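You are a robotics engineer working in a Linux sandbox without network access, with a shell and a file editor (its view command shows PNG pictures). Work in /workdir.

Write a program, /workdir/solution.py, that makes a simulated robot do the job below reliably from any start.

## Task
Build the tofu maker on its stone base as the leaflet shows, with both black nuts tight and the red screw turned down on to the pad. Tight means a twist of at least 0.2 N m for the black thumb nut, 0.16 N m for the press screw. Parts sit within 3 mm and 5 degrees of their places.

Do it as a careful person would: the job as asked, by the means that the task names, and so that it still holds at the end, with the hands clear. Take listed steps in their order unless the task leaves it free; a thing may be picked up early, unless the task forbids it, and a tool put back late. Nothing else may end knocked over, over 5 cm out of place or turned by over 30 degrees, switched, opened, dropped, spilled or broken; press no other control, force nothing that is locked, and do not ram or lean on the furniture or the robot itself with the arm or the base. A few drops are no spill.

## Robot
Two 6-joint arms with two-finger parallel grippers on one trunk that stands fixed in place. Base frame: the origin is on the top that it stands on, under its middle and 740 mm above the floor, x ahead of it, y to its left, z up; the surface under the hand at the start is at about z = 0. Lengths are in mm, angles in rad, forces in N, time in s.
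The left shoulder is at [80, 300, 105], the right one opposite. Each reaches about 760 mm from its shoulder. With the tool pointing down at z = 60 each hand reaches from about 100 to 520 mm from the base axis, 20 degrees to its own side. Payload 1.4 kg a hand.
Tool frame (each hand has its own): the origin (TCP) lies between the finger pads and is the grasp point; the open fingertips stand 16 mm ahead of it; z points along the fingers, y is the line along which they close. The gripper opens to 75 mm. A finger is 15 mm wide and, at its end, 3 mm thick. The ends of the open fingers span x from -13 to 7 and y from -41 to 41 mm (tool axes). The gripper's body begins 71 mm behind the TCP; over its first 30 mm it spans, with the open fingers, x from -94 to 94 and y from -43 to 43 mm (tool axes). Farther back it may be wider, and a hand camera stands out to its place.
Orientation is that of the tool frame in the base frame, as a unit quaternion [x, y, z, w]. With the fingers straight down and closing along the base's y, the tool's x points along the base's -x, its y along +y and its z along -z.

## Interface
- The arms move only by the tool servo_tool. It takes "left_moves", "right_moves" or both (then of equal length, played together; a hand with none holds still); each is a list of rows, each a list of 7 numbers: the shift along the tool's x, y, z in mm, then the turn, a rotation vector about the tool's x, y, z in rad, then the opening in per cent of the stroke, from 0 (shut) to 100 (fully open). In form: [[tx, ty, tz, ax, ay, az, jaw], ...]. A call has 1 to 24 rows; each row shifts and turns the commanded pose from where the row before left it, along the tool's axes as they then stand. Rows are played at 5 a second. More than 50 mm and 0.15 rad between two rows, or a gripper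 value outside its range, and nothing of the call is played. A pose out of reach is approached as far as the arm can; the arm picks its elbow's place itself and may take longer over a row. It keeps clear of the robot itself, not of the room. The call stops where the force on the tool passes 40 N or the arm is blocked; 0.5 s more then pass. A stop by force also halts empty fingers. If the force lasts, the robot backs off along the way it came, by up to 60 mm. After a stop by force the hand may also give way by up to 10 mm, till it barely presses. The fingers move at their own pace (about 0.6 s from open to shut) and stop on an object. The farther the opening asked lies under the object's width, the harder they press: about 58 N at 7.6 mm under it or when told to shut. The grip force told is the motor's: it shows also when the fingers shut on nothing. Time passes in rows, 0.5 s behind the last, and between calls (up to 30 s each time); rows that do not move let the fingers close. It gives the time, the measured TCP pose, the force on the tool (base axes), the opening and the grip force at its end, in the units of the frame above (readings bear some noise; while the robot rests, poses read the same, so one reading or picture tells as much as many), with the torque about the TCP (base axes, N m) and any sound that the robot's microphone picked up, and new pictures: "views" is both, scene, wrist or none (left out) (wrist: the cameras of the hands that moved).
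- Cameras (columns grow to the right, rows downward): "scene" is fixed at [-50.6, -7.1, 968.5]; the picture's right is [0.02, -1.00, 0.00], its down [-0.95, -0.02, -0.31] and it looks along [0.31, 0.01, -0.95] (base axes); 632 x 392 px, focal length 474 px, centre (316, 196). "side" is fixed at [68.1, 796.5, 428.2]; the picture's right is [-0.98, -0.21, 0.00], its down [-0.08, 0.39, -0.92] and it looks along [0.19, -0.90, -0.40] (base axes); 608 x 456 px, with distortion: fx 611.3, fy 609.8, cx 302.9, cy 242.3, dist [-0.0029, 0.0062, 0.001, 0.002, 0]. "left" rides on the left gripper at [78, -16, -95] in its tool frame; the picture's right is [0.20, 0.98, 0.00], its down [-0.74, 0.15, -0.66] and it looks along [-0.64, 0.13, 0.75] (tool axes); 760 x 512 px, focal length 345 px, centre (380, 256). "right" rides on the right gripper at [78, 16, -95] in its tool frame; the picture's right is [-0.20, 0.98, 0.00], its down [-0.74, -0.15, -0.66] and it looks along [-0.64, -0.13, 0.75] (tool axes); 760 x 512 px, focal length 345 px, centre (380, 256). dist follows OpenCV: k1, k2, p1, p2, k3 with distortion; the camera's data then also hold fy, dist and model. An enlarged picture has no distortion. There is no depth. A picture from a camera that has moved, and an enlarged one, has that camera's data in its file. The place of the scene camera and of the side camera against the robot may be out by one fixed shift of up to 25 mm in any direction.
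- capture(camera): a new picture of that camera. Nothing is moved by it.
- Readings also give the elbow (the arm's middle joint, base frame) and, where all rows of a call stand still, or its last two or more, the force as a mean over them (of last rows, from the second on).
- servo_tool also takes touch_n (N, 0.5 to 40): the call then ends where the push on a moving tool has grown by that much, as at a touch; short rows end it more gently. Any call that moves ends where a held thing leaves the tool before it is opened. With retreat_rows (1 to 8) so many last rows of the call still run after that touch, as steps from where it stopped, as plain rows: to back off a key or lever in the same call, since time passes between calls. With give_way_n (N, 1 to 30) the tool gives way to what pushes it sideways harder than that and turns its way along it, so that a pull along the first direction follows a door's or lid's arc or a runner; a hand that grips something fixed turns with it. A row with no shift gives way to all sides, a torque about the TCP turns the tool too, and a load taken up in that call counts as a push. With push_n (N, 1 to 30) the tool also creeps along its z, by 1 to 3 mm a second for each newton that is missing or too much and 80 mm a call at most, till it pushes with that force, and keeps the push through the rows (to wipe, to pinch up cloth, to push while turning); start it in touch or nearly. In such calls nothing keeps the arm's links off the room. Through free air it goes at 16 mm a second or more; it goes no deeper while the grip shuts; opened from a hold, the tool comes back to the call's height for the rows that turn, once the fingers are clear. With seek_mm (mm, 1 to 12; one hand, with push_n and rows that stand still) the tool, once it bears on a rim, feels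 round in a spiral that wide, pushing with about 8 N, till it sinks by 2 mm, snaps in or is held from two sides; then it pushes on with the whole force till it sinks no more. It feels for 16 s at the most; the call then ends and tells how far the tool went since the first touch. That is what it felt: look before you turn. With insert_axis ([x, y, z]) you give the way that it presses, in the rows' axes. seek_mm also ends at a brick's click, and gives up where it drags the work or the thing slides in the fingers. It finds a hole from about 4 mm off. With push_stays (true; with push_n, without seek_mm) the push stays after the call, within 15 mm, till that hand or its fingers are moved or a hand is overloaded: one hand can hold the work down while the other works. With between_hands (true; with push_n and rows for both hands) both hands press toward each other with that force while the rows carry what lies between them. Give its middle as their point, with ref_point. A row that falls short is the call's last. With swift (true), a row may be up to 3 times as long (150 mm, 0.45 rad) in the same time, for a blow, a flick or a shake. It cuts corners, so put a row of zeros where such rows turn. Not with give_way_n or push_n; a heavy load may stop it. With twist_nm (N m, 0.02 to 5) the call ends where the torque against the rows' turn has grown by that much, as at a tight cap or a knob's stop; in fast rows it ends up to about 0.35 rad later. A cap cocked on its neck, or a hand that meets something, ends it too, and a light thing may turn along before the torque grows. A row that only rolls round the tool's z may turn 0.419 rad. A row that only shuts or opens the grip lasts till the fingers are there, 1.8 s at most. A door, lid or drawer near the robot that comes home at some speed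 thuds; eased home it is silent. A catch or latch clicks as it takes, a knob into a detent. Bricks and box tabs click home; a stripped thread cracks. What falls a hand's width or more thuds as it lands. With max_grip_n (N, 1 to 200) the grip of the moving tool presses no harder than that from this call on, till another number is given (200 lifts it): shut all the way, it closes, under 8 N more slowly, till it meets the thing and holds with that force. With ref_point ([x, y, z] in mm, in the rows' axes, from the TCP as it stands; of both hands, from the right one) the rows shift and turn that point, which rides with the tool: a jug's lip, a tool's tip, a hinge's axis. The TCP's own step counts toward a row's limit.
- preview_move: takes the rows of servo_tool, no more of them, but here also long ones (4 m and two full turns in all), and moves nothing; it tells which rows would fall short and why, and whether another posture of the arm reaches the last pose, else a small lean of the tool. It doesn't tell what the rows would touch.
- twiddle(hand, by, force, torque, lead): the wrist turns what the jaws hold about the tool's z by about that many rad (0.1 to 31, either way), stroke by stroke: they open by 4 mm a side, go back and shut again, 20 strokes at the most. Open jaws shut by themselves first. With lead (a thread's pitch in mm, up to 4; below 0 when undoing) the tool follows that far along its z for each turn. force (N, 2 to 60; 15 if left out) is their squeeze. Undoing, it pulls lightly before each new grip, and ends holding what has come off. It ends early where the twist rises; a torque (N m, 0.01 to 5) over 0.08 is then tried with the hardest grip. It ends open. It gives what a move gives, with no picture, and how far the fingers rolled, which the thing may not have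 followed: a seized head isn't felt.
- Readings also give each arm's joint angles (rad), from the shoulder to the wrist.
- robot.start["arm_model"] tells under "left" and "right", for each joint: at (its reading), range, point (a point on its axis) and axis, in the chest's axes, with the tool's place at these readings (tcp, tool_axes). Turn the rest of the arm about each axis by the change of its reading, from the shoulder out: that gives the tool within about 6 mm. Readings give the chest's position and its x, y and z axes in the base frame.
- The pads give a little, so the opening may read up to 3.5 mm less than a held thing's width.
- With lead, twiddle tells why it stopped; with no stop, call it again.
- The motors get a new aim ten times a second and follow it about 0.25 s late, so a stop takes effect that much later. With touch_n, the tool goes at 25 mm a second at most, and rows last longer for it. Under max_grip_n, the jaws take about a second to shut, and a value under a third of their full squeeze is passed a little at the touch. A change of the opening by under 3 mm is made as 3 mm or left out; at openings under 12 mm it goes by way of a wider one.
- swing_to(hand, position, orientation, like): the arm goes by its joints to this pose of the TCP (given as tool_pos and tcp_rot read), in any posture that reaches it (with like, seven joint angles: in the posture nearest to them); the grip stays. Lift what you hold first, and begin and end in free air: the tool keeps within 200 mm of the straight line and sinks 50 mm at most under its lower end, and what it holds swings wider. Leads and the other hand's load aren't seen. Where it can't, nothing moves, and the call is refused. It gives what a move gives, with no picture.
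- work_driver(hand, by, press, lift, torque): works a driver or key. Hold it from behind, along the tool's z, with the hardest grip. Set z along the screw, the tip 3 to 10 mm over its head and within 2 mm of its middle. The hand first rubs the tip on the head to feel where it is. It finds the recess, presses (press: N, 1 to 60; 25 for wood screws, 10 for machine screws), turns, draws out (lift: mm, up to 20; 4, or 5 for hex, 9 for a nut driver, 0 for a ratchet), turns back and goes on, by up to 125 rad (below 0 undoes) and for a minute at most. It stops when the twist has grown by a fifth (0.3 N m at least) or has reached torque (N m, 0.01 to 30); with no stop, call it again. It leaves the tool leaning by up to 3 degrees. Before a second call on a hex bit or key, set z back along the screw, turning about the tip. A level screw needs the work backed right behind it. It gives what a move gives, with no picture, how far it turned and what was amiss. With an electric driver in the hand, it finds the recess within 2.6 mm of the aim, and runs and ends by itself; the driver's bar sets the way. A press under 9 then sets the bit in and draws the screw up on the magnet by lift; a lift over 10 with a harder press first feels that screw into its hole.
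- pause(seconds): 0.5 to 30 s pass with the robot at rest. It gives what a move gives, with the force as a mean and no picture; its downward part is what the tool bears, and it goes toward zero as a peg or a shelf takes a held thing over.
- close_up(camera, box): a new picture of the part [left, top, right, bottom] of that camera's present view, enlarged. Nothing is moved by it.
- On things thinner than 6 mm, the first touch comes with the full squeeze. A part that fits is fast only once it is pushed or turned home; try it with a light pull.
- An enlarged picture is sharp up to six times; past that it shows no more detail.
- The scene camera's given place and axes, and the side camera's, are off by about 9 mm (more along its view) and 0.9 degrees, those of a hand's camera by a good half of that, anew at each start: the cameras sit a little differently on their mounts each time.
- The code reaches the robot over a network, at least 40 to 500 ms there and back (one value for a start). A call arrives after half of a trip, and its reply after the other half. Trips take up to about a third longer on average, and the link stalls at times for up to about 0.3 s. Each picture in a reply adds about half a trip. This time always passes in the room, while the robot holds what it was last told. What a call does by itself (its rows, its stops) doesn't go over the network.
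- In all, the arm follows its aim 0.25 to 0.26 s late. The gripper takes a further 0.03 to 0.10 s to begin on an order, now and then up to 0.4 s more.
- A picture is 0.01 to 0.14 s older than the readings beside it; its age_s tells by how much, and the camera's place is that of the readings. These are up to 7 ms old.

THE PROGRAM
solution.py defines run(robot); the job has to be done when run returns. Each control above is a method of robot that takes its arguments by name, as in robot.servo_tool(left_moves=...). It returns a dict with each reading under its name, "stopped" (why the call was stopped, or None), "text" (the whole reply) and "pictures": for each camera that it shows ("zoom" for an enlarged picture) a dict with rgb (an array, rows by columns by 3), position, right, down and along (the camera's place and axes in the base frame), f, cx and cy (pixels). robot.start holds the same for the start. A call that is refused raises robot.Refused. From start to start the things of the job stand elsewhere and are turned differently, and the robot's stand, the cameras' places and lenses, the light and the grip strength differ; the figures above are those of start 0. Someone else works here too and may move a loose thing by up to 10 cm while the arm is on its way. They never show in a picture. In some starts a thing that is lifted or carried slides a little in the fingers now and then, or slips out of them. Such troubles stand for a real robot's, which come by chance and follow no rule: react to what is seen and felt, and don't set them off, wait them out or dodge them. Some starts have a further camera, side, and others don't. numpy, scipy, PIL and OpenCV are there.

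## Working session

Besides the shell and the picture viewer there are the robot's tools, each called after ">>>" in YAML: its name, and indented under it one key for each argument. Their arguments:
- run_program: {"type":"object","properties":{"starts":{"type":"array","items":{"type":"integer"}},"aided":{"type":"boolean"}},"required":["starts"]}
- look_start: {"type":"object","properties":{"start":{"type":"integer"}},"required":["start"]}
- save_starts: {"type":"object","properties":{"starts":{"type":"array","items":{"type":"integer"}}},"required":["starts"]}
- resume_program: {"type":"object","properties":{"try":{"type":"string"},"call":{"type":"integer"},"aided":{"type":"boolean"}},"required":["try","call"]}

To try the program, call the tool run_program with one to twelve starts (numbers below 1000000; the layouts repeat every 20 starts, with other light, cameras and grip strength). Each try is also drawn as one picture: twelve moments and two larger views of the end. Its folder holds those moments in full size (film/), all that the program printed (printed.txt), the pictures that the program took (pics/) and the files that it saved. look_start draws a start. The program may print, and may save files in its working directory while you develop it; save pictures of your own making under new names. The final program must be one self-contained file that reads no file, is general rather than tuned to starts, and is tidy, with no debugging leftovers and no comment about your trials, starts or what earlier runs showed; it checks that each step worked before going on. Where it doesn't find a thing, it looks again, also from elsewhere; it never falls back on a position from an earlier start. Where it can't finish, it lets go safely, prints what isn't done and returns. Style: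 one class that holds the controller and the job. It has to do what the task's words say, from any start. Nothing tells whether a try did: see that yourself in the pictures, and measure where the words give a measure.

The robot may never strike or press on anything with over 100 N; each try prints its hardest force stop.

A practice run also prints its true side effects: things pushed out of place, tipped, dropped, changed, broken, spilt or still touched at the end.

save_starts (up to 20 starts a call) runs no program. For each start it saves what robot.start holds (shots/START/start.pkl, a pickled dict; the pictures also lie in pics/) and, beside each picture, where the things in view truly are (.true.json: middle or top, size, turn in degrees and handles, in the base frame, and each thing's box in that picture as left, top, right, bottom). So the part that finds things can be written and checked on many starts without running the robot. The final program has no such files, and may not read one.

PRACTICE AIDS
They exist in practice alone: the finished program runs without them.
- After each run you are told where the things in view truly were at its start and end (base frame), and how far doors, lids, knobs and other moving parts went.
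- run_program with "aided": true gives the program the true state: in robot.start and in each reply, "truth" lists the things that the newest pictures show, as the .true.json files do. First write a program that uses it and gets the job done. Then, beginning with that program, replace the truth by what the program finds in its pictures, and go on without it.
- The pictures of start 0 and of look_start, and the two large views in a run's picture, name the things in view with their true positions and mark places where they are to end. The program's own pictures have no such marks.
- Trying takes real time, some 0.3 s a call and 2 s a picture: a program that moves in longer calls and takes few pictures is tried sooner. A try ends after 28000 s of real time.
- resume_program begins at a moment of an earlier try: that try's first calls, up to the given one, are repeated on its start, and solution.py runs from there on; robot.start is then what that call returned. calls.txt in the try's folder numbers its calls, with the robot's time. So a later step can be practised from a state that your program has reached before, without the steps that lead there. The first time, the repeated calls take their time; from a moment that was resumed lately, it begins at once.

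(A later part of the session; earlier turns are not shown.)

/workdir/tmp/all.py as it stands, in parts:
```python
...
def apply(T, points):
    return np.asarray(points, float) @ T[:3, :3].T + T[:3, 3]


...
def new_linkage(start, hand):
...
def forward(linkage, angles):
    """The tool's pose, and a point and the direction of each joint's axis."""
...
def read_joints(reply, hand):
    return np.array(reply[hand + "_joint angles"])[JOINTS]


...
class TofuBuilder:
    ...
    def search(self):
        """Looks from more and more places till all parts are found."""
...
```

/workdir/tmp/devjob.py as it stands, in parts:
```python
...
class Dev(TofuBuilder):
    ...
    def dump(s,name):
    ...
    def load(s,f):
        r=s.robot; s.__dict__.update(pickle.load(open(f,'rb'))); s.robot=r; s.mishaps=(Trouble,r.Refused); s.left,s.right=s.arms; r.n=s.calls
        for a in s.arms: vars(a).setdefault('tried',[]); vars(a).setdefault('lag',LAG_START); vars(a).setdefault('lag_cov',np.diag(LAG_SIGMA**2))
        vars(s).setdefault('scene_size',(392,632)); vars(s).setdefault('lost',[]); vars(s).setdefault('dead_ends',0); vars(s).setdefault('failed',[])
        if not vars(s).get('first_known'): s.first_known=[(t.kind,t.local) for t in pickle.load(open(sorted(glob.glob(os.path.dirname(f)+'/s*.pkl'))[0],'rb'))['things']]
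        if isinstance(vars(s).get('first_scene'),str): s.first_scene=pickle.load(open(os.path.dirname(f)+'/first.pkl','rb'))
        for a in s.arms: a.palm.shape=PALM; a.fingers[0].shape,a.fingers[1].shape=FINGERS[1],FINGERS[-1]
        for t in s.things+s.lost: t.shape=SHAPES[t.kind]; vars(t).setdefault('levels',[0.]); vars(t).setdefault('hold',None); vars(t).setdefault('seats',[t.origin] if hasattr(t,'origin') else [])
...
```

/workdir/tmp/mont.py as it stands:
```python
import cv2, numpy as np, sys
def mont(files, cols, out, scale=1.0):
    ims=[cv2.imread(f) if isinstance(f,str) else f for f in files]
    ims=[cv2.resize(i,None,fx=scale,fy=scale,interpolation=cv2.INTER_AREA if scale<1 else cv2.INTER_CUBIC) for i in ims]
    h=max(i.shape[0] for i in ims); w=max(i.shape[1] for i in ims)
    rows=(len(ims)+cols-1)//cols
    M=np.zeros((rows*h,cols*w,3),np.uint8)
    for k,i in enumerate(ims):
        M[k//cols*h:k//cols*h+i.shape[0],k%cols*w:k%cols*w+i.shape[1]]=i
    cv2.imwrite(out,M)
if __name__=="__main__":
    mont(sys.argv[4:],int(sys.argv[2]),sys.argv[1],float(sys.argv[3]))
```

>>> run_program:
  starts: [2,4,10,13,16,17]
  aided: true

```text
start 2: the program ran to its end; ended at 2019 s after 769 calls; force stops 0; side effects: none; picture: runs/047_start2/film.png
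truly, at the start (base frame, mm): tofu maker base middle [334.0, 134.0, 88.0], turned -97.0 degrees; drain plate middle [248.0, -87.0, 6.0], turned -92.0 degrees; long mould wall middle [237.0, -268.0, 40.0], turned -7.0 degrees; short mould wall middle [249.0, -181.0, 40.0], turned -7.0 degrees; long mould wall middle [232.0, -311.0, 40.0], turned -7.0 degrees; short mould wall middle [243.0, -224.0, 40.0], turned -7.0 degrees; pressing board middle [161.0, 127.0, 20.0], turned -105.0 degrees; pressure pad middle [147.0, -17.0, 8.0], turned -107.0 degrees; cross beam middle [447.0, 130.0, 10.0], turned -90.0 degrees; black thumb nut middle [425.0, -68.0, 8.0], turned -66.0 degrees; black thumb nut middle [312.0, -48.0, 8.0], turned -81.0 degrees; press screw middle [354.0, 335.0, 41.0], turned -100.0 degrees; screw stand middle [354.0, 335.0, 16.0], turned -100.0 degrees; drying rack middle [240.0, -246.0, 10.0], turned -7.0 degrees; green leaf glass middle [305.0, 460.0, 38.0], turned -90.0 degrees; amber tea flask middle [210.0, 460.0, 33.0], turned -90.0 degrees
truly, at the end (base frame, mm): tofu maker base middle [335.0, 134.0, 88.0], turned -97.0 degrees; drain plate middle [334.0, 134.0, 38.0], turned -97.0 degrees; long mould wall middle [297.0, 138.0, 62.0], turned 83.0 degrees; short mould wall middle [341.0, 195.0, 62.0], turned 173.0 degrees; long mould wall middle [370.0, 129.0, 62.0], turned -97.0 degrees; short mould wall middle [326.0, 74.0, 62.0], turned 173.0 degrees; pressing board middle [334.0, 133.0, 100.0], turned 83.0 degrees; pressure pad middle [334.0, 134.0, 120.0], turned 7.0 degrees; cross beam middle [334.0, 134.0, 152.0], turned -97.0 degrees; black thumb nut middle [321.0, 27.0, 170.0], turned -74.0 degrees; black thumb nut middle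 [348.0, 241.0, 170.0], turned -55.0 degrees; press screw middle [197.0, 175.0, 20.0], turned 97.0 degrees; green leaf glass middle [305.0, 460.0, 38.0], turned -90.0 degrees; screw stand middle [353.0, 335.0, 16.0], turned -100.0 degrees; amber tea flask middle [210.0, 460.0, 33.0], turned -90.0 degrees; drying rack middle [240.0, -246.0, 10.0], turned -8.0 degrees
DROP short wall [211, -2, 199] .; trying again
 found [212, -2, 0] 0 (1 -0 -0)
DROP pad [147, -15, 141] .; trying again
 found [142, -9, 15] 179 (0 -1 -1 tilt180)
DROP screw [354, 335, 136] .; trying again
 found [523, 213, 70] 179 (1 0 0 tilt180)
the screw is not where it was set down; trying again
 found [268, -92, 20] 89 (2 -1 1 tilt90)
the left arm was stopped: out of reach; trying again
the left arm was stopped: out of reach; trying again
the left arm was stopped: out of reach; trying again
the left arm was stopped: out of reach; trying again
the left arm was stopped: out of reach; trying again
Not done (the left arm was stopped: out of reach): screw.

start 4: the program ran to its end; ended at 2584 s after 909 calls; force stops 0; side effects: none; picture: runs/047_start4/film.png
truly, at the start (base frame, mm): tofu maker base middle [341.0, 132.0, 88.0], turned -89.0 degrees; drain plate middle [271.0, -80.0, 6.0], turned -90.0 degrees; long mould wall middle [234.0, -258.0, 40.0], turned 0.0 degrees; short mould wall middle [234.0, -170.0, 40.0], turned 0.0 degrees; long mould wall middle [234.0, -302.0, 40.0], turned 0.0 degrees; short mould wall middle [234.0, -214.0, 40.0], turned 0.0 degrees; pressing board middle [169.0, 125.0, 20.0], turned -80.0 degrees; pressure pad middle [180.0, -81.0, 8.0], turned -117.0 degrees; cross beam middle [447.0, 130.0, 10.0], turned -90.0 degrees; black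 thumb nut middle [427.0, -30.0, 8.0], turned -98.0 degrees; black thumb nut middle [422.0, -100.0, 8.0], turned -70.0 degrees; press screw middle [176.0, 264.0, 41.0], turned -110.0 degrees; green leaf glass middle [305.0, 460.0, 38.0], turned -90.0 degrees; drying rack middle [234.0, -236.0, 10.0], turned 0.0 degrees; screw stand middle [176.0, 264.0, 16.0], turned -110.0 degrees; amber tea flask middle [210.0, 460.0, 33.0], turned -90.0 degrees
truly, at the end (base frame, mm): tofu maker base middle [341.0, 132.0, 88.0], turned -89.0 degrees; drain plate middle [341.0, 132.0, 38.0], turned 91.0 degrees; long mould wall middle [304.0, 132.0, 62.0], turned -90.0 degrees; short mould wall middle [340.0, 193.0, 62.0], turned -179.0 degrees; long mould wall middle [378.0, 133.0, 62.0], turned 91.0 degrees; short mould wall middle [342.0, 71.0, 62.0], turned -179.0 degrees; pressing board middle [342.0, 131.0, 100.0], turned -89.0 degrees; pressure pad middle [341.0, 131.0, 120.0], turned -130.0 degrees; cross beam middle [340.0, 131.0, 152.0], turned -89.0 degrees; black thumb nut middle [340.0, 240.0, 170.0], turned 24.0 degrees; black thumb nut middle [343.0, 24.0, 170.0], turned -51.0 degrees; press screw middle [340.0, 131.0, 163.0], turned -48.0 degrees; green leaf glass middle [305.0, 460.0, 38.0], turned -90.0 degrees; amber tea flask middle [210.0, 460.0, 33.0], turned -90.0 degrees; drying rack middle [234.0, -236.0, 10.0], turned 0.0 degrees; screw stand middle [176.0, 262.0, 16.0], turned -110.0 degrees
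DROP short wall [229, -17, 67] .; trying again
 found [233, -19, 0] 0 (1 -1 0)
DROP short wall [231, -18, 160] .; trying again
 found [226, 5, 0] 0 (0 -1 0)
the pad is not seen where it was; trying again
 found [280, -80, 0] 0 (0 -2 -0)
DROP screw [314, -73, 59] .; trying again
 found [212, -101, 70] 179 (0 -2 0 tilt180)
the left arm was stopped: out of reach; trying again
the left arm was stopped: out of reach; trying again
the left arm was stopped: out of reach; trying again
the left arm was stopped: out of reach; trying again
the left arm was stopped: out of reach; trying again
the left arm was stopped: out of reach; trying again
The tofu maker is built.

start 10: the program ran to its end; ended at 1802 s after 705 calls; force stops 0; side effects: none; picture: runs/047_start10/film.png
truly, at the start (base frame, mm): tofu maker base middle [349.0, 130.0, 88.0], turned -90.0 degrees; drain plate middle [224.0, -18.0, 6.0], turned -90.0 degrees; long mould wall middle [316.0, -269.0, 40.0], turned 5.0 degrees; short mould wall middle [307.0, -182.0, 40.0], turned 5.0 degrees; long mould wall middle [320.0, -313.0, 40.0], turned 5.0 degrees; short mould wall middle [311.0, -226.0, 40.0], turned 5.0 degrees; pressing board middle [216.0, 187.0, 20.0], turned -84.0 degrees; pressure pad middle [160.0, -8.0, 8.0], turned -70.0 degrees; cross beam middle [447.0, 130.0, 10.0], turned -90.0 degrees; black thumb nut middle [439.0, -38.0, 8.0], turned -86.0 degrees; black thumb nut middle [293.0, -69.0, 8.0], turned -81.0 degrees; press screw middle [329.0, 346.0, 41.0], turned -76.0 degrees; screw stand middle [329.0, 346.0, 16.0], turned -76.0 degrees; drying rack middle [313.0, -248.0, 10.0], turned 5.0 degrees; green leaf glass middle [305.0, 460.0, 38.0], turned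 -90.0 degrees; tofu maker leaflet middle [600.0, -58.0, 133.0], turned -86.0 degrees
truly, at the end (base frame, mm): tofu maker base middle [349.0, 131.0, 88.0], turned -90.0 degrees; drain plate middle [348.0, 130.0, 38.0], turned -90.0 degrees; long mould wall middle [311.0, 131.0, 62.0], turned 89.0 degrees; short mould wall middle [348.0, 191.0, 62.0], turned -1.0 degrees; long mould wall middle [385.0, 130.0, 62.0], turned 90.0 degrees; short mould wall middle [347.0, 70.0, 62.0], turned 179.0 degrees; pressing board middle [348.0, 131.0, 100.0], turned -90.0 degrees; pressure pad middle [347.0, 131.0, 120.0], turned -84.0 degrees; cross beam middle [348.0, 131.0, 152.0], turned -91.0 degrees; black thumb nut middle [349.0, 239.0, 170.0], turned -74.0 degrees; black thumb nut middle [348.0, 23.0, 170.0], turned -40.0 degrees; press screw middle [348.0, 131.0, 163.0], turned 15.0 degrees; screw stand middle [327.0, 347.0, 16.0], turned -76.0 degrees; green leaf glass middle [305.0, 460.0, 38.0], turned -90.0 degrees; amber tea flask middle [210.0, 460.0, 33.0], turned -90.0 degrees; drying rack middle [313.0, -248.0, 10.0], turned 5.0 degrees
DROP short wall [232, 4, 184] .; trying again
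 found [231, 11, 5] 57 (2 0 0 tilt57)
DROP screw [335, 345, 138] .; trying again
 found [330, 347, 6] 0 (3 -0 0)
the screw slipped out of the left hand; trying again
 found [330, 346, 6] 0 (2 -0 0)
The tofu maker is built.

start 13: the program ran to its end; ended at 1850 s after 653 calls; force stops 0; side effects: none; picture: runs/047_start13/film.png
truly, at the start (base frame, mm): tofu maker base middle [341.0, 151.0, 88.0], turned -88.0 degrees; drain plate middle [289.0, -79.0, 6.0], turned -73.0 degrees; long mould wall middle [263.0, -266.0, 40.0], turned -2.0 degrees; short mould wall middle [266.0, -178.0, 40.0], turned -2.0 degrees; long mould wall middle [261.0, -310.0, 40.0], turned -2.0 degrees; short mould wall middle [264.0, -222.0, 40.0], turned -2.0 degrees; pressing board middle [165.0, 113.0, 20.0], turned -118.0 degrees; pressure pad middle [197.0, -28.0, 8.0], turned -67.0 degrees; cross beam middle [451.0, 73.0, 10.0], turned -91.0 degrees; black thumb nut middle [367.0, -32.0, 8.0], turned -107.0 degrees; black thumb nut middle [405.0, -139.0, 8.0], turned -69.0 degrees; press screw middle [380.0, 359.0, 41.0], turned -108.0 degrees; screw stand middle [380.0, 359.0, 16.0], turned -108.0 degrees; drying rack middle [263.0, -244.0, 10.0], turned -2.0 degrees; green leaf glass middle [305.0, 460.0, 38.0], turned -90.0 degrees; amber tea flask middle [210.0, 460.0, 33.0], turned -90.0 degrees
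truly, at the end (base frame, mm): tofu maker base middle [341.0, 151.0, 88.0], turned -88.0 degrees; drain plate middle [341.0, 150.0, 38.0], turned 92.0 degrees; long mould wall middle [303.0, 150.0, 62.0], turned 92.0 degrees; short mould wall middle [338.0, 212.0, 62.0], turned -179.0 degrees; long mould wall middle [377.0, 151.0, 62.0], turned 92.0 degrees; short mould wall middle [342.0, 89.0, 62.0], turned -179.0 degrees; pressing board middle [341.0, 151.0, 100.0], turned -88.0 degrees; pressure pad middle [341.0, 152.0, 120.0], turned -98.0 degrees; cross beam middle [341.0, 150.0, 152.0], turned -88.0 degrees; black thumb nut middle [337.0, 259.0, 170.0], turned -107.0 degrees; black thumb nut middle [345.0, 43.0, 170.0], turned -37.0 degrees; press screw middle [341.0, 150.0, 163.0], turned -43.0 degrees; green leaf glass middle [305.0, 460.0, 38.0], turned -90.0 degrees; screw stand middle [376.0, 359.0, 16.0], turned -108.0 degrees; amber tea flask middle [210.0, 460.0, 33.0], turned -90.0 degrees; drying rack middle [263.0, -245.0, 10.0], turned -2.0 degrees
DROP short wall [251, 0, 162] .; trying again
 found [242, 108, 0] 0 (1 -1 0)
DROP pad [198, -27, 140] .; trying again
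 found [162, 16, -1] 0 (-0 -3 -1)
DROP screw [379, 358, 157] .; trying again
 found [377, 359, 6] 0 (-1 1 0)
The tofu maker is built.

start 16: the program ran to its end; ended at 2401 s after 968 calls; force stops 0; side effects: none; picture: runs/047_start16/film.png
truly, at the start (base frame, mm): tofu maker base middle [330.0, 128.0, 88.0], turned -92.0 degrees; drain plate middle [254.0, -85.0, 6.0], turned -79.0 degrees; long mould wall middle [250.0, -268.0, 40.0], turned -6.0 degrees; short mould wall middle [259.0, -181.0, 40.0], turned -6.0 degrees; long mould wall middle [246.0, -312.0, 40.0], turned -6.0 degrees; short mould wall middle [255.0, -225.0, 40.0], turned -6.0 degrees; pressing board middle [173.0, 159.0, 20.0], turned -94.0 degrees; pressure pad middle [160.0, -11.0, 8.0], turned -64.0 degrees; cross beam middle [434.0, 147.0, 10.0], turned -89.0 degrees; black thumb nut middle [411.0, -47.0, 8.0], turned -78.0 degrees; black thumb nut middle [368.0, -145.0, 8.0], turned -110.0 degrees; press screw middle [172.0, 280.0, 41.0], turned -82.0 degrees; drying rack middle [253.0, -247.0, 10.0], turned -6.0 degrees; green leaf glass middle [305.0, 460.0, 38.0], turned -90.0 degrees; screw stand middle [172.0, 280.0, 16.0], turned -82.0 degrees; amber tea flask middle [210.0, 460.0, 33.0], turned -90.0 degrees
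truly, at the end (base frame, mm): tofu maker base middle [330.0, 128.0, 88.0], turned -91.0 degrees; drain plate middle [330.0, 128.0, 38.0], turned 88.0 degrees; long mould wall middle [293.0, 129.0, 62.0], turned 88.0 degrees; short mould wall middle [332.0, 189.0, 62.0], turned 177.0 degrees; long mould wall middle [367.0, 126.0, 62.0], turned 88.0 degrees; short mould wall middle [327.0, 67.0, 62.0], turned 177.0 degrees; pressing board middle [331.0, 127.0, 100.0], turned -91.0 degrees; pressure pad middle [330.0, 127.0, 120.0], turned -59.0 degrees; cross beam middle [330.0, 128.0, 152.0], turned -92.0 degrees; black thumb nut middle [333.0, 236.0, 170.0], turned 44.0 degrees; black thumb nut middle [327.0, 20.0, 170.0], turned -78.0 degrees; press screw middle [330.0, 128.0, 163.0], turned -130.0 degrees; green leaf glass middle [305.0, 460.0, 38.0], turned -90.0 degrees; amber tea flask middle [210.0, 460.0, 33.0], turned -90.0 degrees; drying rack middle [253.0, -247.0, 10.0], turned -6.0 degrees; screw stand middle [173.0, 277.0, 16.0], turned -82.0 degrees
DROP short wall [210, 3, 138] .; trying again
 found [243, 70, 6] 77 (1 -1 0 tilt77)
DROP pad [162, -11, 43] .; trying again
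 found [162, -11, -1] 0 (0 -2 -1)
the beam does not go in; trying again
DROP screw [302, -62, 61] .; trying again
 found [303, -63, 20] 90 (3 -2 8 tilt90)
The tofu maker is built.

start 17: the program ran to its end; ended at 2213 s after 746 calls; force stops 0; side effects: none; picture: runs/047_start17/film.png
truly, at the start (base frame, mm): tofu maker base middle [338.0, 130.0, 88.0], turned -91.0 degrees; drain plate middle [200.0, -86.0, 6.0], turned -78.0 degrees; long mould wall middle [321.0, -268.0, 40.0], turned -13.0 degrees; short mould wall middle [341.0, -183.0, 40.0], turned -13.0 degrees; long mould wall middle [311.0, -311.0, 40.0], turned -13.0 degrees; short mould wall middle [331.0, -226.0, 40.0], turned -13.0 degrees; pressing board middle [184.0, 161.0, 20.0], turned -96.0 degrees; pressure pad middle [165.0, 20.0, 8.0], turned -95.0 degrees; cross beam middle [465.0, 55.0, 10.0], turned -93.0 degrees; black thumb nut middle [302.0, -85.0, 8.0], turned -89.0 degrees; black thumb nut middle [404.0, -39.0, 8.0], turned -61.0 degrees; press screw middle [237.0, 314.0, 41.0], turned -108.0 degrees; drying rack middle [326.0, -247.0, 10.0], turned -13.0 degrees; screw stand middle [237.0, 314.0, 16.0], turned -108.0 degrees; green leaf glass middle [305.0, 460.0, 38.0], turned -90.0 degrees; amber tea flask middle [210.0, 460.0, 33.0], turned -90.0 degrees
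truly, at the end (base frame, mm): tofu maker base middle [338.0, 130.0, 88.0], turned -91.0 degrees; drain plate middle [338.0, 130.0, 38.0], turned -91.0 degrees; long mould wall middle [301.0, 131.0, 62.0], turned 89.0 degrees; short mould wall middle [339.0, 191.0, 62.0], turned 179.0 degrees; long mould wall middle [375.0, 129.0, 62.0], turned 89.0 degrees; short mould wall middle [338.0, 69.0, 62.0], turned -1.0 degrees; pressing board middle [337.0, 129.0, 100.0], turned -91.0 degrees; pressure pad middle [337.0, 130.0, 120.0], turned -123.0 degrees; cross beam middle [338.0, 130.0, 152.0], turned -91.0 degrees; black thumb nut middle [336.0, 22.0, 170.0], turned -47.0 degrees; black thumb nut middle [340.0, 238.0, 170.0], turned 81.0 degrees; press screw middle [131.0, 333.0, 35.0], turned -65.0 degrees; green leaf glass middle [305.0, 460.0, 38.0], turned -90.0 degrees; screw stand middle [236.0, 313.0, 16.0], turned -108.0 degrees; amber tea flask middle [210.0, 460.0, 33.0], turned -90.0 degrees; drying rack middle [326.0, -247.0, 10.0], turned -13.0 degrees
DROP short wall [231, 3, 116] .; trying again
 found [234, 65, 0] 0 (1 -1 0)
DROP short wall [232, 4, 113] .; trying again
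 found [233, 21, 6] 72 (1 -1 0 tilt73)
DROP pad [164, 19, 80] .; trying again
 found [169, 62, 0] 0 (1 -3 0)
DROP nut [409, -40, 105] .; trying again
 found [408, -37, 0] 0 (1 -2 0)
DROP screw [240, 313, 135] .; trying again
the screw is not found; trying again
 found [131, 332, 70] 178 (-0 -1 -0 tilt180)
the right arm was stopped: out of reach; trying again
the right arm was stopped: out of reach; trying again
no hand can get at the screw; trying again
the right arm was stopped: out of reach; trying again
the right arm was stopped: out of reach; trying again
Not done (the right arm was stopped: out of reach): screw.
```

```bash
cd /workdir; for k in 2 4 17; do echo == $k; n=$(grep -n "DROP screw" runs/047_start$k/log.txt | head -1 | cut -d: -f1); tail -n +$n runs/047_start$k/log.txt | sed 's/array//g' | tr -s ' ' | grep -B1 "TEXT\|MOVE\|TROUBLE\|PICK" | grep -v "^--\|seen\|INSPECT\|turn plan\|sunk\|swing\|tight" | cut -c1-260 | head -48; done
```

```text
== 2
DROP screw [354.2 334.7 136.4]
TROUBLE 613 .
MOVE screw left 9.4 35.0 [ 0. 10.5 30.4] (([268.9, -92. , 19.4]), ([1. , 0.2, 0. ]))
PICK left screw [522.6 212.6 70.1]
TROUBLE 655 the screw is not where it was set down
MOVE screw right 43.7 35.0 [ 0. 4. 61.] (([244.2, 119.5, 19.4]), ([-1. , 0.2, 0. ]))
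PICK right screw [268.4 -92.2 19.8]
MOVE screw left 39 0.0 [-6.9 -4. 66. ] None
PICK left screw [247.8 119.1 19.2]
#695 left at [181.9 130.4 181.8] miss [ 1. 0.1 -0.6 0.6 -0.4 0.1] F [ 1.3 -0.9 1.3]
 #696 TEXT ["left hand out of reach, approached as far as the arm can: row 5 (row 5: the arm would meet the robot's body; short by 4.0 mm and 0.0 rad)"]
TROUBLE 696 the left arm was stopped: out of reach
INSTALL screw call 696 t 1827.1 cpu 366
MOVE screw left 39 0.0 [-6.9 -4. 66. ] None
PICK left screw [247.8 119.1 19.2]
#698 left at [183.1 131.6 153.7] miss [-0.3 -1.1 4.1 -1.1 -0. -0.3] F [-2.7 -1. 0.2]
 #699 TEXT ["left hand out of reach, approached as far as the arm can: row 5 (row 5: the arm would meet the robot's body; short by 5.0 mm and 0.0 rad)"]
TROUBLE 699 the left arm was stopped: out of reach
MOVE screw left 43.7 35.0 [ 0. 8.7 63.5] (([196.7, 146.2, 19.4]), ([-1., -0., 0.]))
PICK left screw [247.8 119.1 19.2]
MOVE screw left 39 0.0 [-6.9 -4. 66. ] None
PICK left screw [193.7 147.7 18. ]
#727 left at [125.2 146.9 75.2] miss [ 1.3 0.1 0. -0.2 -0.2 -0.1] F [ 0.9 -0.3 0.8]
 #728 TEXT ["left hand out of reach, approached as far as the arm can: row 1 (row 1: the arm would meet the robot's body; short by 3.0 mm and 0.017 rad)"]
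TROUBLE 728 the left arm was stopped: out of reach
INSTALL screw call 728 t 1909.0 cpu 392
MOVE screw left 39 0.0 [-6.9 -4. 66. ] None
PICK left screw [193.5 147.8 17.8]
#731 left at [126. 146.7 76.4] miss [ 1.1 0.2 -0.3 -0.2 -0.2 -0.3] F [1.8 0.2 0.5]
 #732 TEXT ["left hand out of reach, approached as far as the arm can: row 2 (row 2: the arm would meet the robot's body; short by 6.0 mm and 0.0 rad)"]
TROUBLE 732 the left arm was stopped: out of reach
MOVE screw left 43.7 35.0 [ 0. 4. 61.] (([232. , 179.8, 19.4]), ([-1. , -0.1, 0. ]))
PICK left screw [193.5 148. 17.8]
MOVE screw left 39 0.0 [-6.9 -4. 66. ] None
PICK left screw [231.6 178.7 18.6]
#761 left at [166.3 172.6 184.4] miss [-0.1 -2.2 -0.3 -0.1 -0.3 -0.3] F [ 1.9 -0.4 2.2]
 #762 TEXT ["left hand out of reach, approached as far as the arm can: row 10 (row 10: the arm would meet the robot's body; short by 4.0 mm and 0.0 rad)"]
TROUBLE 762 the left arm was stopped: out of reach
INSTALL screw call 762 t 2000.5 cpu 423
MOVE screw left 39 0.0 [-6.9 -4. 66. ] None
PICK left screw [231.6 178.7 18.6]
#765 left at [166.1 169.8 79.9] miss [ 1.1 0.4 -2. -0.2 0. 0.2] F [-0.3 -0.2 1. ]
 #766 TEXT ["left hand out of reach, approached as far as the arm can: row 2 (row 2: the arm would meet the robot's body; short by 7.0 mm and 0.035 rad)"]
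== 4
DROP screw [314.1 -72.7 59.5]
TROUBLE 653 .
MOVE screw right 9.4 35.0 [ 0. 7.3 32.7] (([223.2, -7. , 19.4]), ([-0.7, 0.7, 0. ]))
PICK right screw [ 212.1 -100.6 70.5]
MOVE screw left 43.7 35.0 [ 0. 8.8 62.9] (([244.2, 119.5, 19.4]), ([-1. , 0.2, 0. ]))
PICK left screw [223.5 -6.5 18.8]
MOVE screw left 39 0.0 [-6.9 -4. 66. ] None
PICK left screw [242.7 119.5 19.1]
#716 left at [177.8 128.8 78.2] miss [ 0.9 1. -1. -0.3 0.1 0. ] F [0.8 0.3 1.1]
 #717 TEXT ["left hand out of reach, approached as far as the arm can: row 2 (row 2: the arm would meet the robot's body; short by 7.0 mm and 0.0 rad)"]
TROUBLE 717 the left arm was stopped: out of reach
INSTALL screw call 717 t 1983.2 cpu 364
MOVE screw left 39 0.0 [-6.9 -4. 66. ] None
PICK left screw [242.1 118.9 19.9]
#720 left at [176.8 128.8 75.4] miss [ 0.7 1.2 2.3 0. -0. 0.2] F [1.7 0.1 1.1]
 #721 TEXT ["left hand out of reach, approached as far as the arm can: row 1 (row 1: the arm would meet the robot's body; short by 4.0 mm and 0.0 rad)"]
TROUBLE 721 the left arm was stopped: out of reach
MOVE screw right 43.7 35.0 [ 0. 8.9 62.3] (([196.7, 146.2, 19.4]), ([-1., -0., 0.]))
PICK right screw [242.2 119. 19.6]
MOVE screw left 39 0.0 [-6.9 -4. 66. ] None
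PICK left screw [194.6 145.3 19.7]
#753 left at [125.6 142.8 77. ] miss [ 2.5 0.3 1.2 -0. -0.1 0.3] F [ 0.1 -0.1 0.7]
 #754 TEXT ["left hand out of reach, approached as far as the arm can: row 2 (row 2: the arm would meet the robot's body; short by 10.0 mm and 0.0 rad)"]
TROUBLE 754 the left arm was stopped: out of reach
INSTALL screw call 754 t 2087.1 cpu 390
MOVE screw left 39 0.0 [-6.9 -4. 66. ] None
PICK left screw [194.8 146. 19.7]
#757 left at [127.4 143.8 78.5] miss [0.9 0.5 0.2 0.1 0.2 0.1] F [0.1 0.2 1. ]
 #758 TEXT ["left hand out of reach, approached as far as the arm can: row 1 (row 1: the arm would meet the robot's body; short by 3.0 mm and 0.0 rad)"]
TROUBLE 758 the left arm was stopped: out of reach
MOVE screw left 43.7 35.0 [ 0. 4. 61.3] (([232. , 179.8, 19.4]), ([-1. , -0.1, 0. ]))
PICK left screw [194.7 146. 19.5]
MOVE screw left 39 0.0 [-6.9 -4. 66. ] None
PICK left screw [230.2 178.3 18.3]
#789 left at [163.2 168.6 78.5] miss [ 1.1 0.8 0.5 -0.1 -0.1 0. ] F [-2.2 -0.2 1.5]
 #790 TEXT ["left hand out of reach, approached as far as the arm can: row 1 (row 1: the arm would meet the robot's body; short by 4.0 mm and 0.0 rad)"]
TROUBLE 790 the left arm was stopped: out of reach
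INSTALL screw call 790 t 2194.7 cpu 436
MOVE screw left 39 0.0 [-6.9 -4. 66. ] None
PICK left screw [230.1 179. 18.6]
#793 left at [163.1 172. 79.5] miss [ 1.6 -0.2 -2.2 0. 0.3 -0.2] F [-0.3 0. 1. ]
 #794 TEXT ["left hand out of reach, approached as far as the arm can: row 2 (row 2: the arm would meet the robot's body; short by 6.0 mm and 0.017 rad)"]
TROUBLE 794 the left arm was stopped: out of reach
MOVE screw right 43.7 35.0 [ 0. 8.5 64.1] (([190.9, 42.2, 19.4]), ([ 0.4, -0.9, 0. ]))
PICK right screw [230.1 179.2 18.7]
MOVE screw right 39 0.0 [-6.9 -4. 66. ] None
PICK right screw [191.6 40.8 18.4]
 #888 TEXT ['stopped in row 4 (left hand): the torque grew by the amount asked; the commanded pose is now the measured one']
== 17
DROP screw [239.9 312.8 135. ]
TROUBLE 669 .
LEAD 1 [232.6 348.6 11.2] [-0.9 -0.4 0.1] 0.08 1 -0.00
TROUBLE 717 the screw is not found
MOVE screw right 9.4 35.0 [ 0. 10.5 30.4] (([215.3, -44.2, 19.4]), ([-0.8, 0.6, 0. ]))
PICK right screw [130.7 331.8 70.1]
#730 left at [290.8 369.2 225.2] miss [-0.6 0.8 -0.2 0.2 -0.4 -0.1] F [-1. -1.5 -2.6]
 #732 TEXT ['right hand out of reach, approached as far as the arm can: row 3 (row 3: the arm would meet the other arm; short by 21.0 mm and 0.035 rad)']
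TROUBLE 732 the right arm was stopped: out of reach
MOVE screw right 9.4 35.0 [ 0. 10.5 30.4] (([215.3, -44.2, 19.4]), ([-0.8, 0.6, 0. ]))
PICK right screw [130.7 331.8 70.1]
 #733 TEXT ['right hand out of reach, approached as far as the arm can: row 1 (row 1: the arm would meet the other arm; short by 33.0 mm and 0.07 rad)']
TROUBLE 733 the right arm was stopped: out of reach
INSTALL screw call 733 t 2093.7 cpu 489
TROUBLE 733 no hand can get at the screw
MOVE screw right 9.4 35.0 [ 0. 10.5 30.4] (([228.1, -14.5, 19.4]), ([-0.7, 0.7, 0. ]))
PICK right screw [130.8 333.8 68.8]
#740 left at [289.9 370.3 222.6] miss [ 0.1 -0.4 2.5 0.1 -0.4 0. ] F [1.3 1.3 2. ]
 #742 TEXT ['right hand out of reach, approached as far as the arm can: row 2 (row 2: the arm would meet the other arm; short by 6.0 mm and 0.017 rad)']
TROUBLE 742 the right arm was stopped: out of reach
MOVE screw right 9.4 35.0 [ 0. 7.3 32.7] (([215.1, -51.5, 19.4]), ([-0.6, 0.8, 0. ]))
PICK right screw [130.8 333.8 68.8]
 #743 TEXT ['right hand out of reach, approached as far as the arm can: row 1 (row 1: the arm would meet the other arm; short by 37.0 mm and 0.07 rad)']
TROUBLE 743 the right arm was stopped: out of reach
MOVE screw right 43.7 35.0 [ 0. 12.3 50.7] (([228.9, -72.3, 19.4]), ([-0.7, 0.7, 0. ]))
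PICK right screw [130.8 333.8 68.8]
 #744 TEXT ['right hand out of reach, approached as far as the arm can: row 1 (row 1: the arm would meet the other arm; short by 17.0 mm and 0.035 rad)']
```

```bash
cd /workdir && cat > tmp/t21.py <<'E'
from dev import *
import re
stops=[]; passed=[]
for f in sorted(glob.glob('/workdir/runs/*/rec.pkl')):
    run=f.split('/')[-2]
    if run[:3]<'029' or run.endswith('start19') or run[:3] in('039','040','041'): continue
    try:
        fh=open(f,'rb'); rec=[]
        while True:
            try: rec.append(pickle.load(fh))
            except EOFError: break
        st=rec[0][2]
        if 'arm_model' not in st: continue
        links={h:new_linkage(st,h) for h in('left','right')}
    except Exception as e: continue
    for i,(m,kw,r) in enumerate(rec):
        if m!='servo_tool' or not isinstance(r,dict): continue
        h='left' if 'left_moves' in kw else 'right'
        T,P,_=forward(links[h],read_joints(r,h)); o='left' if h=='right' else 'right'; To,Po,_=forward(links[o],read_joints(r,o))
        mm=re.search(r'would meet (.*?);',r['text'])
        (stops if mm else passed).append((run,i,h,mm and mm[1],T,P,r[h+'_opening'],To,Po))
pickle.dump((stops,passed),open('/workdir/tmp/stops.pkl','wb'))
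print(len(stops),len(passed))
for run,i,h,why,T,P,op,To,Po in stops:
    if 'body' in why: print(run,i,h,'tcp',T[:3,3].round().astype(int),'palm',apply(T,(-44,0,-90)).round().astype(int),'heel',apply(T,(-94,0,-71)).round().astype(int),'cam',apply(T,(86,0,-105)).round().astype(int),'J4,5,6',P[3:].round().astype(int).tolist())
E
OMP_NUM_THREADS=1 python3 tmp/t21.py; python3 -c "
import pickle,collections
s,p=pickle.load(open('/workdir/tmp/stops.pkl','rb')); print(collections.Counter(x[3] for x in s))"
```

```text
31 37802
034_start2 252 right tcp [ 75 -68  69] palm [  70 -107  161] heel [ 82 -61 186] cam [  44 -200   73] J4,5,6 [[59, -219, 260], [59, -137, 240], [64, -137, 188]]
034_start2 256 right tcp [ 75 -71  68] palm [  69 -109  160] heel [ 80 -63 185] cam [  44 -203   73] J4,5,6 [[58, -220, 260], [57, -139, 240], [63, -139, 187]]
034_start2 298 right tcp [ 80 -62  69] palm [  74 -101  161] heel [ 86 -56 187] cam [  47 -194   73] J4,5,6 [[61, -213, 260], [62, -131, 241], [67, -131, 188]]
034_start2 302 right tcp [ 80 -65  69] palm [  73 -104  161] heel [ 86 -58 187] cam [  47 -197   73] J4,5,6 [[61, -216, 260], [61, -134, 241], [67, -134, 188]]
034_start2 322 right tcp [ 82 -58  69] palm [ 75 -97 161] heel [ 87 -51 186] cam [  50 -190   73] J4,5,6 [[62, -209, 260], [64, -127, 241], [69, -127, 188]]
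042_start8 154 right tcp [ 224 -164   86] palm [ 216 -177  185] heel [ 250 -137  197] cam [ 140 -264  124] J4,5,6 [[156, -233, 310], [216, -192, 269], [202, -195, 219]]
042_start8 157 right tcp [ 221 -165   89] palm [ 214 -177  188] heel [ 248 -137  200] cam [ 139 -265  128] J4,5,6 [[155, -233, 314], [216, -192, 273], [200, -195, 222]]
042_start8 160 right tcp [ 222 -167   87] palm [ 215 -178  186] heel [ 249 -138  198] cam [ 139 -266  127] J4,5,6 [[156, -233, 312], [216, -192, 271], [201, -195, 220]]
042_start8 163 right tcp [ 222 -169  107] palm [ 209 -186  204] heel [ 243 -148  220] cam [ 136 -270  136] J4,5,6 [[142, -247, 324], [206, -206, 288], [193, -206, 237]]
042_start8 166 right tcp [ 222 -168  105] palm [ 210 -186  203] heel [ 243 -147  219] cam [ 137 -270  135] J4,5,6 [[144, -246, 322], [208, -205, 287], [194, -205, 235]]
042_start8 169 right tcp [ 224 -166   84] palm [ 217 -178  184] heel [ 251 -139  196] cam [ 141 -266  123] J4,5,6 [[158, -234, 309], [218, -193, 268], [203, -196, 218]]
042_start8 172 right tcp [ 223 -166   84] palm [ 216 -177  183] heel [ 250 -138  195] cam [ 140 -266  124] J4,5,6 [[157, -233, 309], [217, -192, 268], [202, -195, 217]]
046_start1 41 right tcp [ 150 -106   53] palm [  67 -128  104] heel [  36 -131   60] cam [ 166 -114  188] J4,5,6 [[28, -148, 241], [18, -103, 170], [45, -136, 138]]
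047_start2 696 left tcp [196 150  73] palm [109 162 120] heel [ 80 169  75] cam [203 142 208] J4,5,6 [[64, 174, 255], [66, 128, 186], [85, 165, 153]]
047_start2 699 left tcp [196 149  72] palm [108 161 119] heel [ 80 168  74] cam [203 142 207] J4,5,6 [[64, 174, 254], [65, 127, 185], [85, 164, 152]]
047_start2 728 left tcp [146 166  74] palm [ 57 161 119] heel [ 28 163  73] cam [151 157 209] J4,5,6 [[3, 133, 249], [-1, 119, 167], [32, 157, 151]]
047_start2 732 left tcp [146 166  70] palm [ 59 159 118] heel [ 28 162  74] cam [157 156 205] J4,5,6 [[9, 134, 252], [4, 117, 170], [35, 156, 152]]
047_start2 762 left tcp [182 188  75] palm [ 93 171 119] heel [ 65 172  73] cam [187 177 210] J4,5,6 [[46, 140, 250], [44, 121, 168], [69, 165, 151]]
047_start2 766 left tcp [182 189  75] palm [ 93 173 119] heel [ 65 173  73] cam [186 178 210] J4,5,6 [[45, 142, 250], [44, 123, 168], [69, 166, 151]]
047_start4 717 left tcp [184 133  73] palm [ 98 149 120] heel [ 69 156  76] cam [193 127 208] J4,5,6 [[54, 162, 256], [53, 116, 186], [74, 152, 154]]
047_start4 721 left tcp [184 133  72] palm [ 97 149 120] heel [ 68 155  75] cam [191 128 208] J4,5,6 [[53, 161, 256], [51, 116, 185], [73, 152, 153]]
047_start4 754 left tcp [136 148  77] palm [ 45 147 119] heel [ 18 149  73] cam [137 143 213] J4,5,6 [[-11, 124, 249], [-17, 111, 167], [20, 146, 151]]
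047_start4 758 left tcp [138 148  79] palm [ 46 148 121] heel [ 20 150  74] cam [138 144 215] J4,5,6 [[-10, 126, 250], [-16, 112, 168], [21, 147, 153]]
047_start4 790 left tcp [172 174  77] palm [ 82 165 120] heel [ 55 165  74] cam [175 169 213] J4,5,6 [[32, 142, 252], [28, 121, 170], [57, 162, 152]]
047_start4 794 left tcp [173 178  78] palm [ 82 168 120] heel [ 55 168  74] cam [174 171 214] J4,5,6 [[31, 142, 251], [28, 123, 169], [57, 164, 152]]
Counter({"the robot's body": 25, 'the other arm': 6})
```

```bash
cd /workdir && ls && wc -l src/* && cat build.sh
```

```text
__pycache__
build.sh
pics
res.sh
runs
shots
solution.py
solution_036.py
solution_044.py
src
src_029
src_032
src_033
src_036
src_042
src_044
start0
tmp
     6 src/a_doc.py
   105 src/a_math.py
   135 src/b_shape.py
   149 src/c_parts.py
   242 src/d_fit.py
   246 src/e_arm.py
   248 src/f_find.py
   490 src/g_core.py
   295 src/h_find.py
   346 src/i_handle.py
   139 src/j_turn.py
   104 src/k_job.py
     4 src/z_run.py
  2509 total
#!/bin/bash
# build.sh final | build.sh <dev file>
cd /workdir
if [ "$1" = final ]; then cat src/*.py | grep -v '^ *log(' > solution.py; else cat $(ls src/*.py | grep -v z_run) tmp/devjob.py "$1" > solution.py; fi
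python3 -m py_compile solution.py && wc -l solution.py
```

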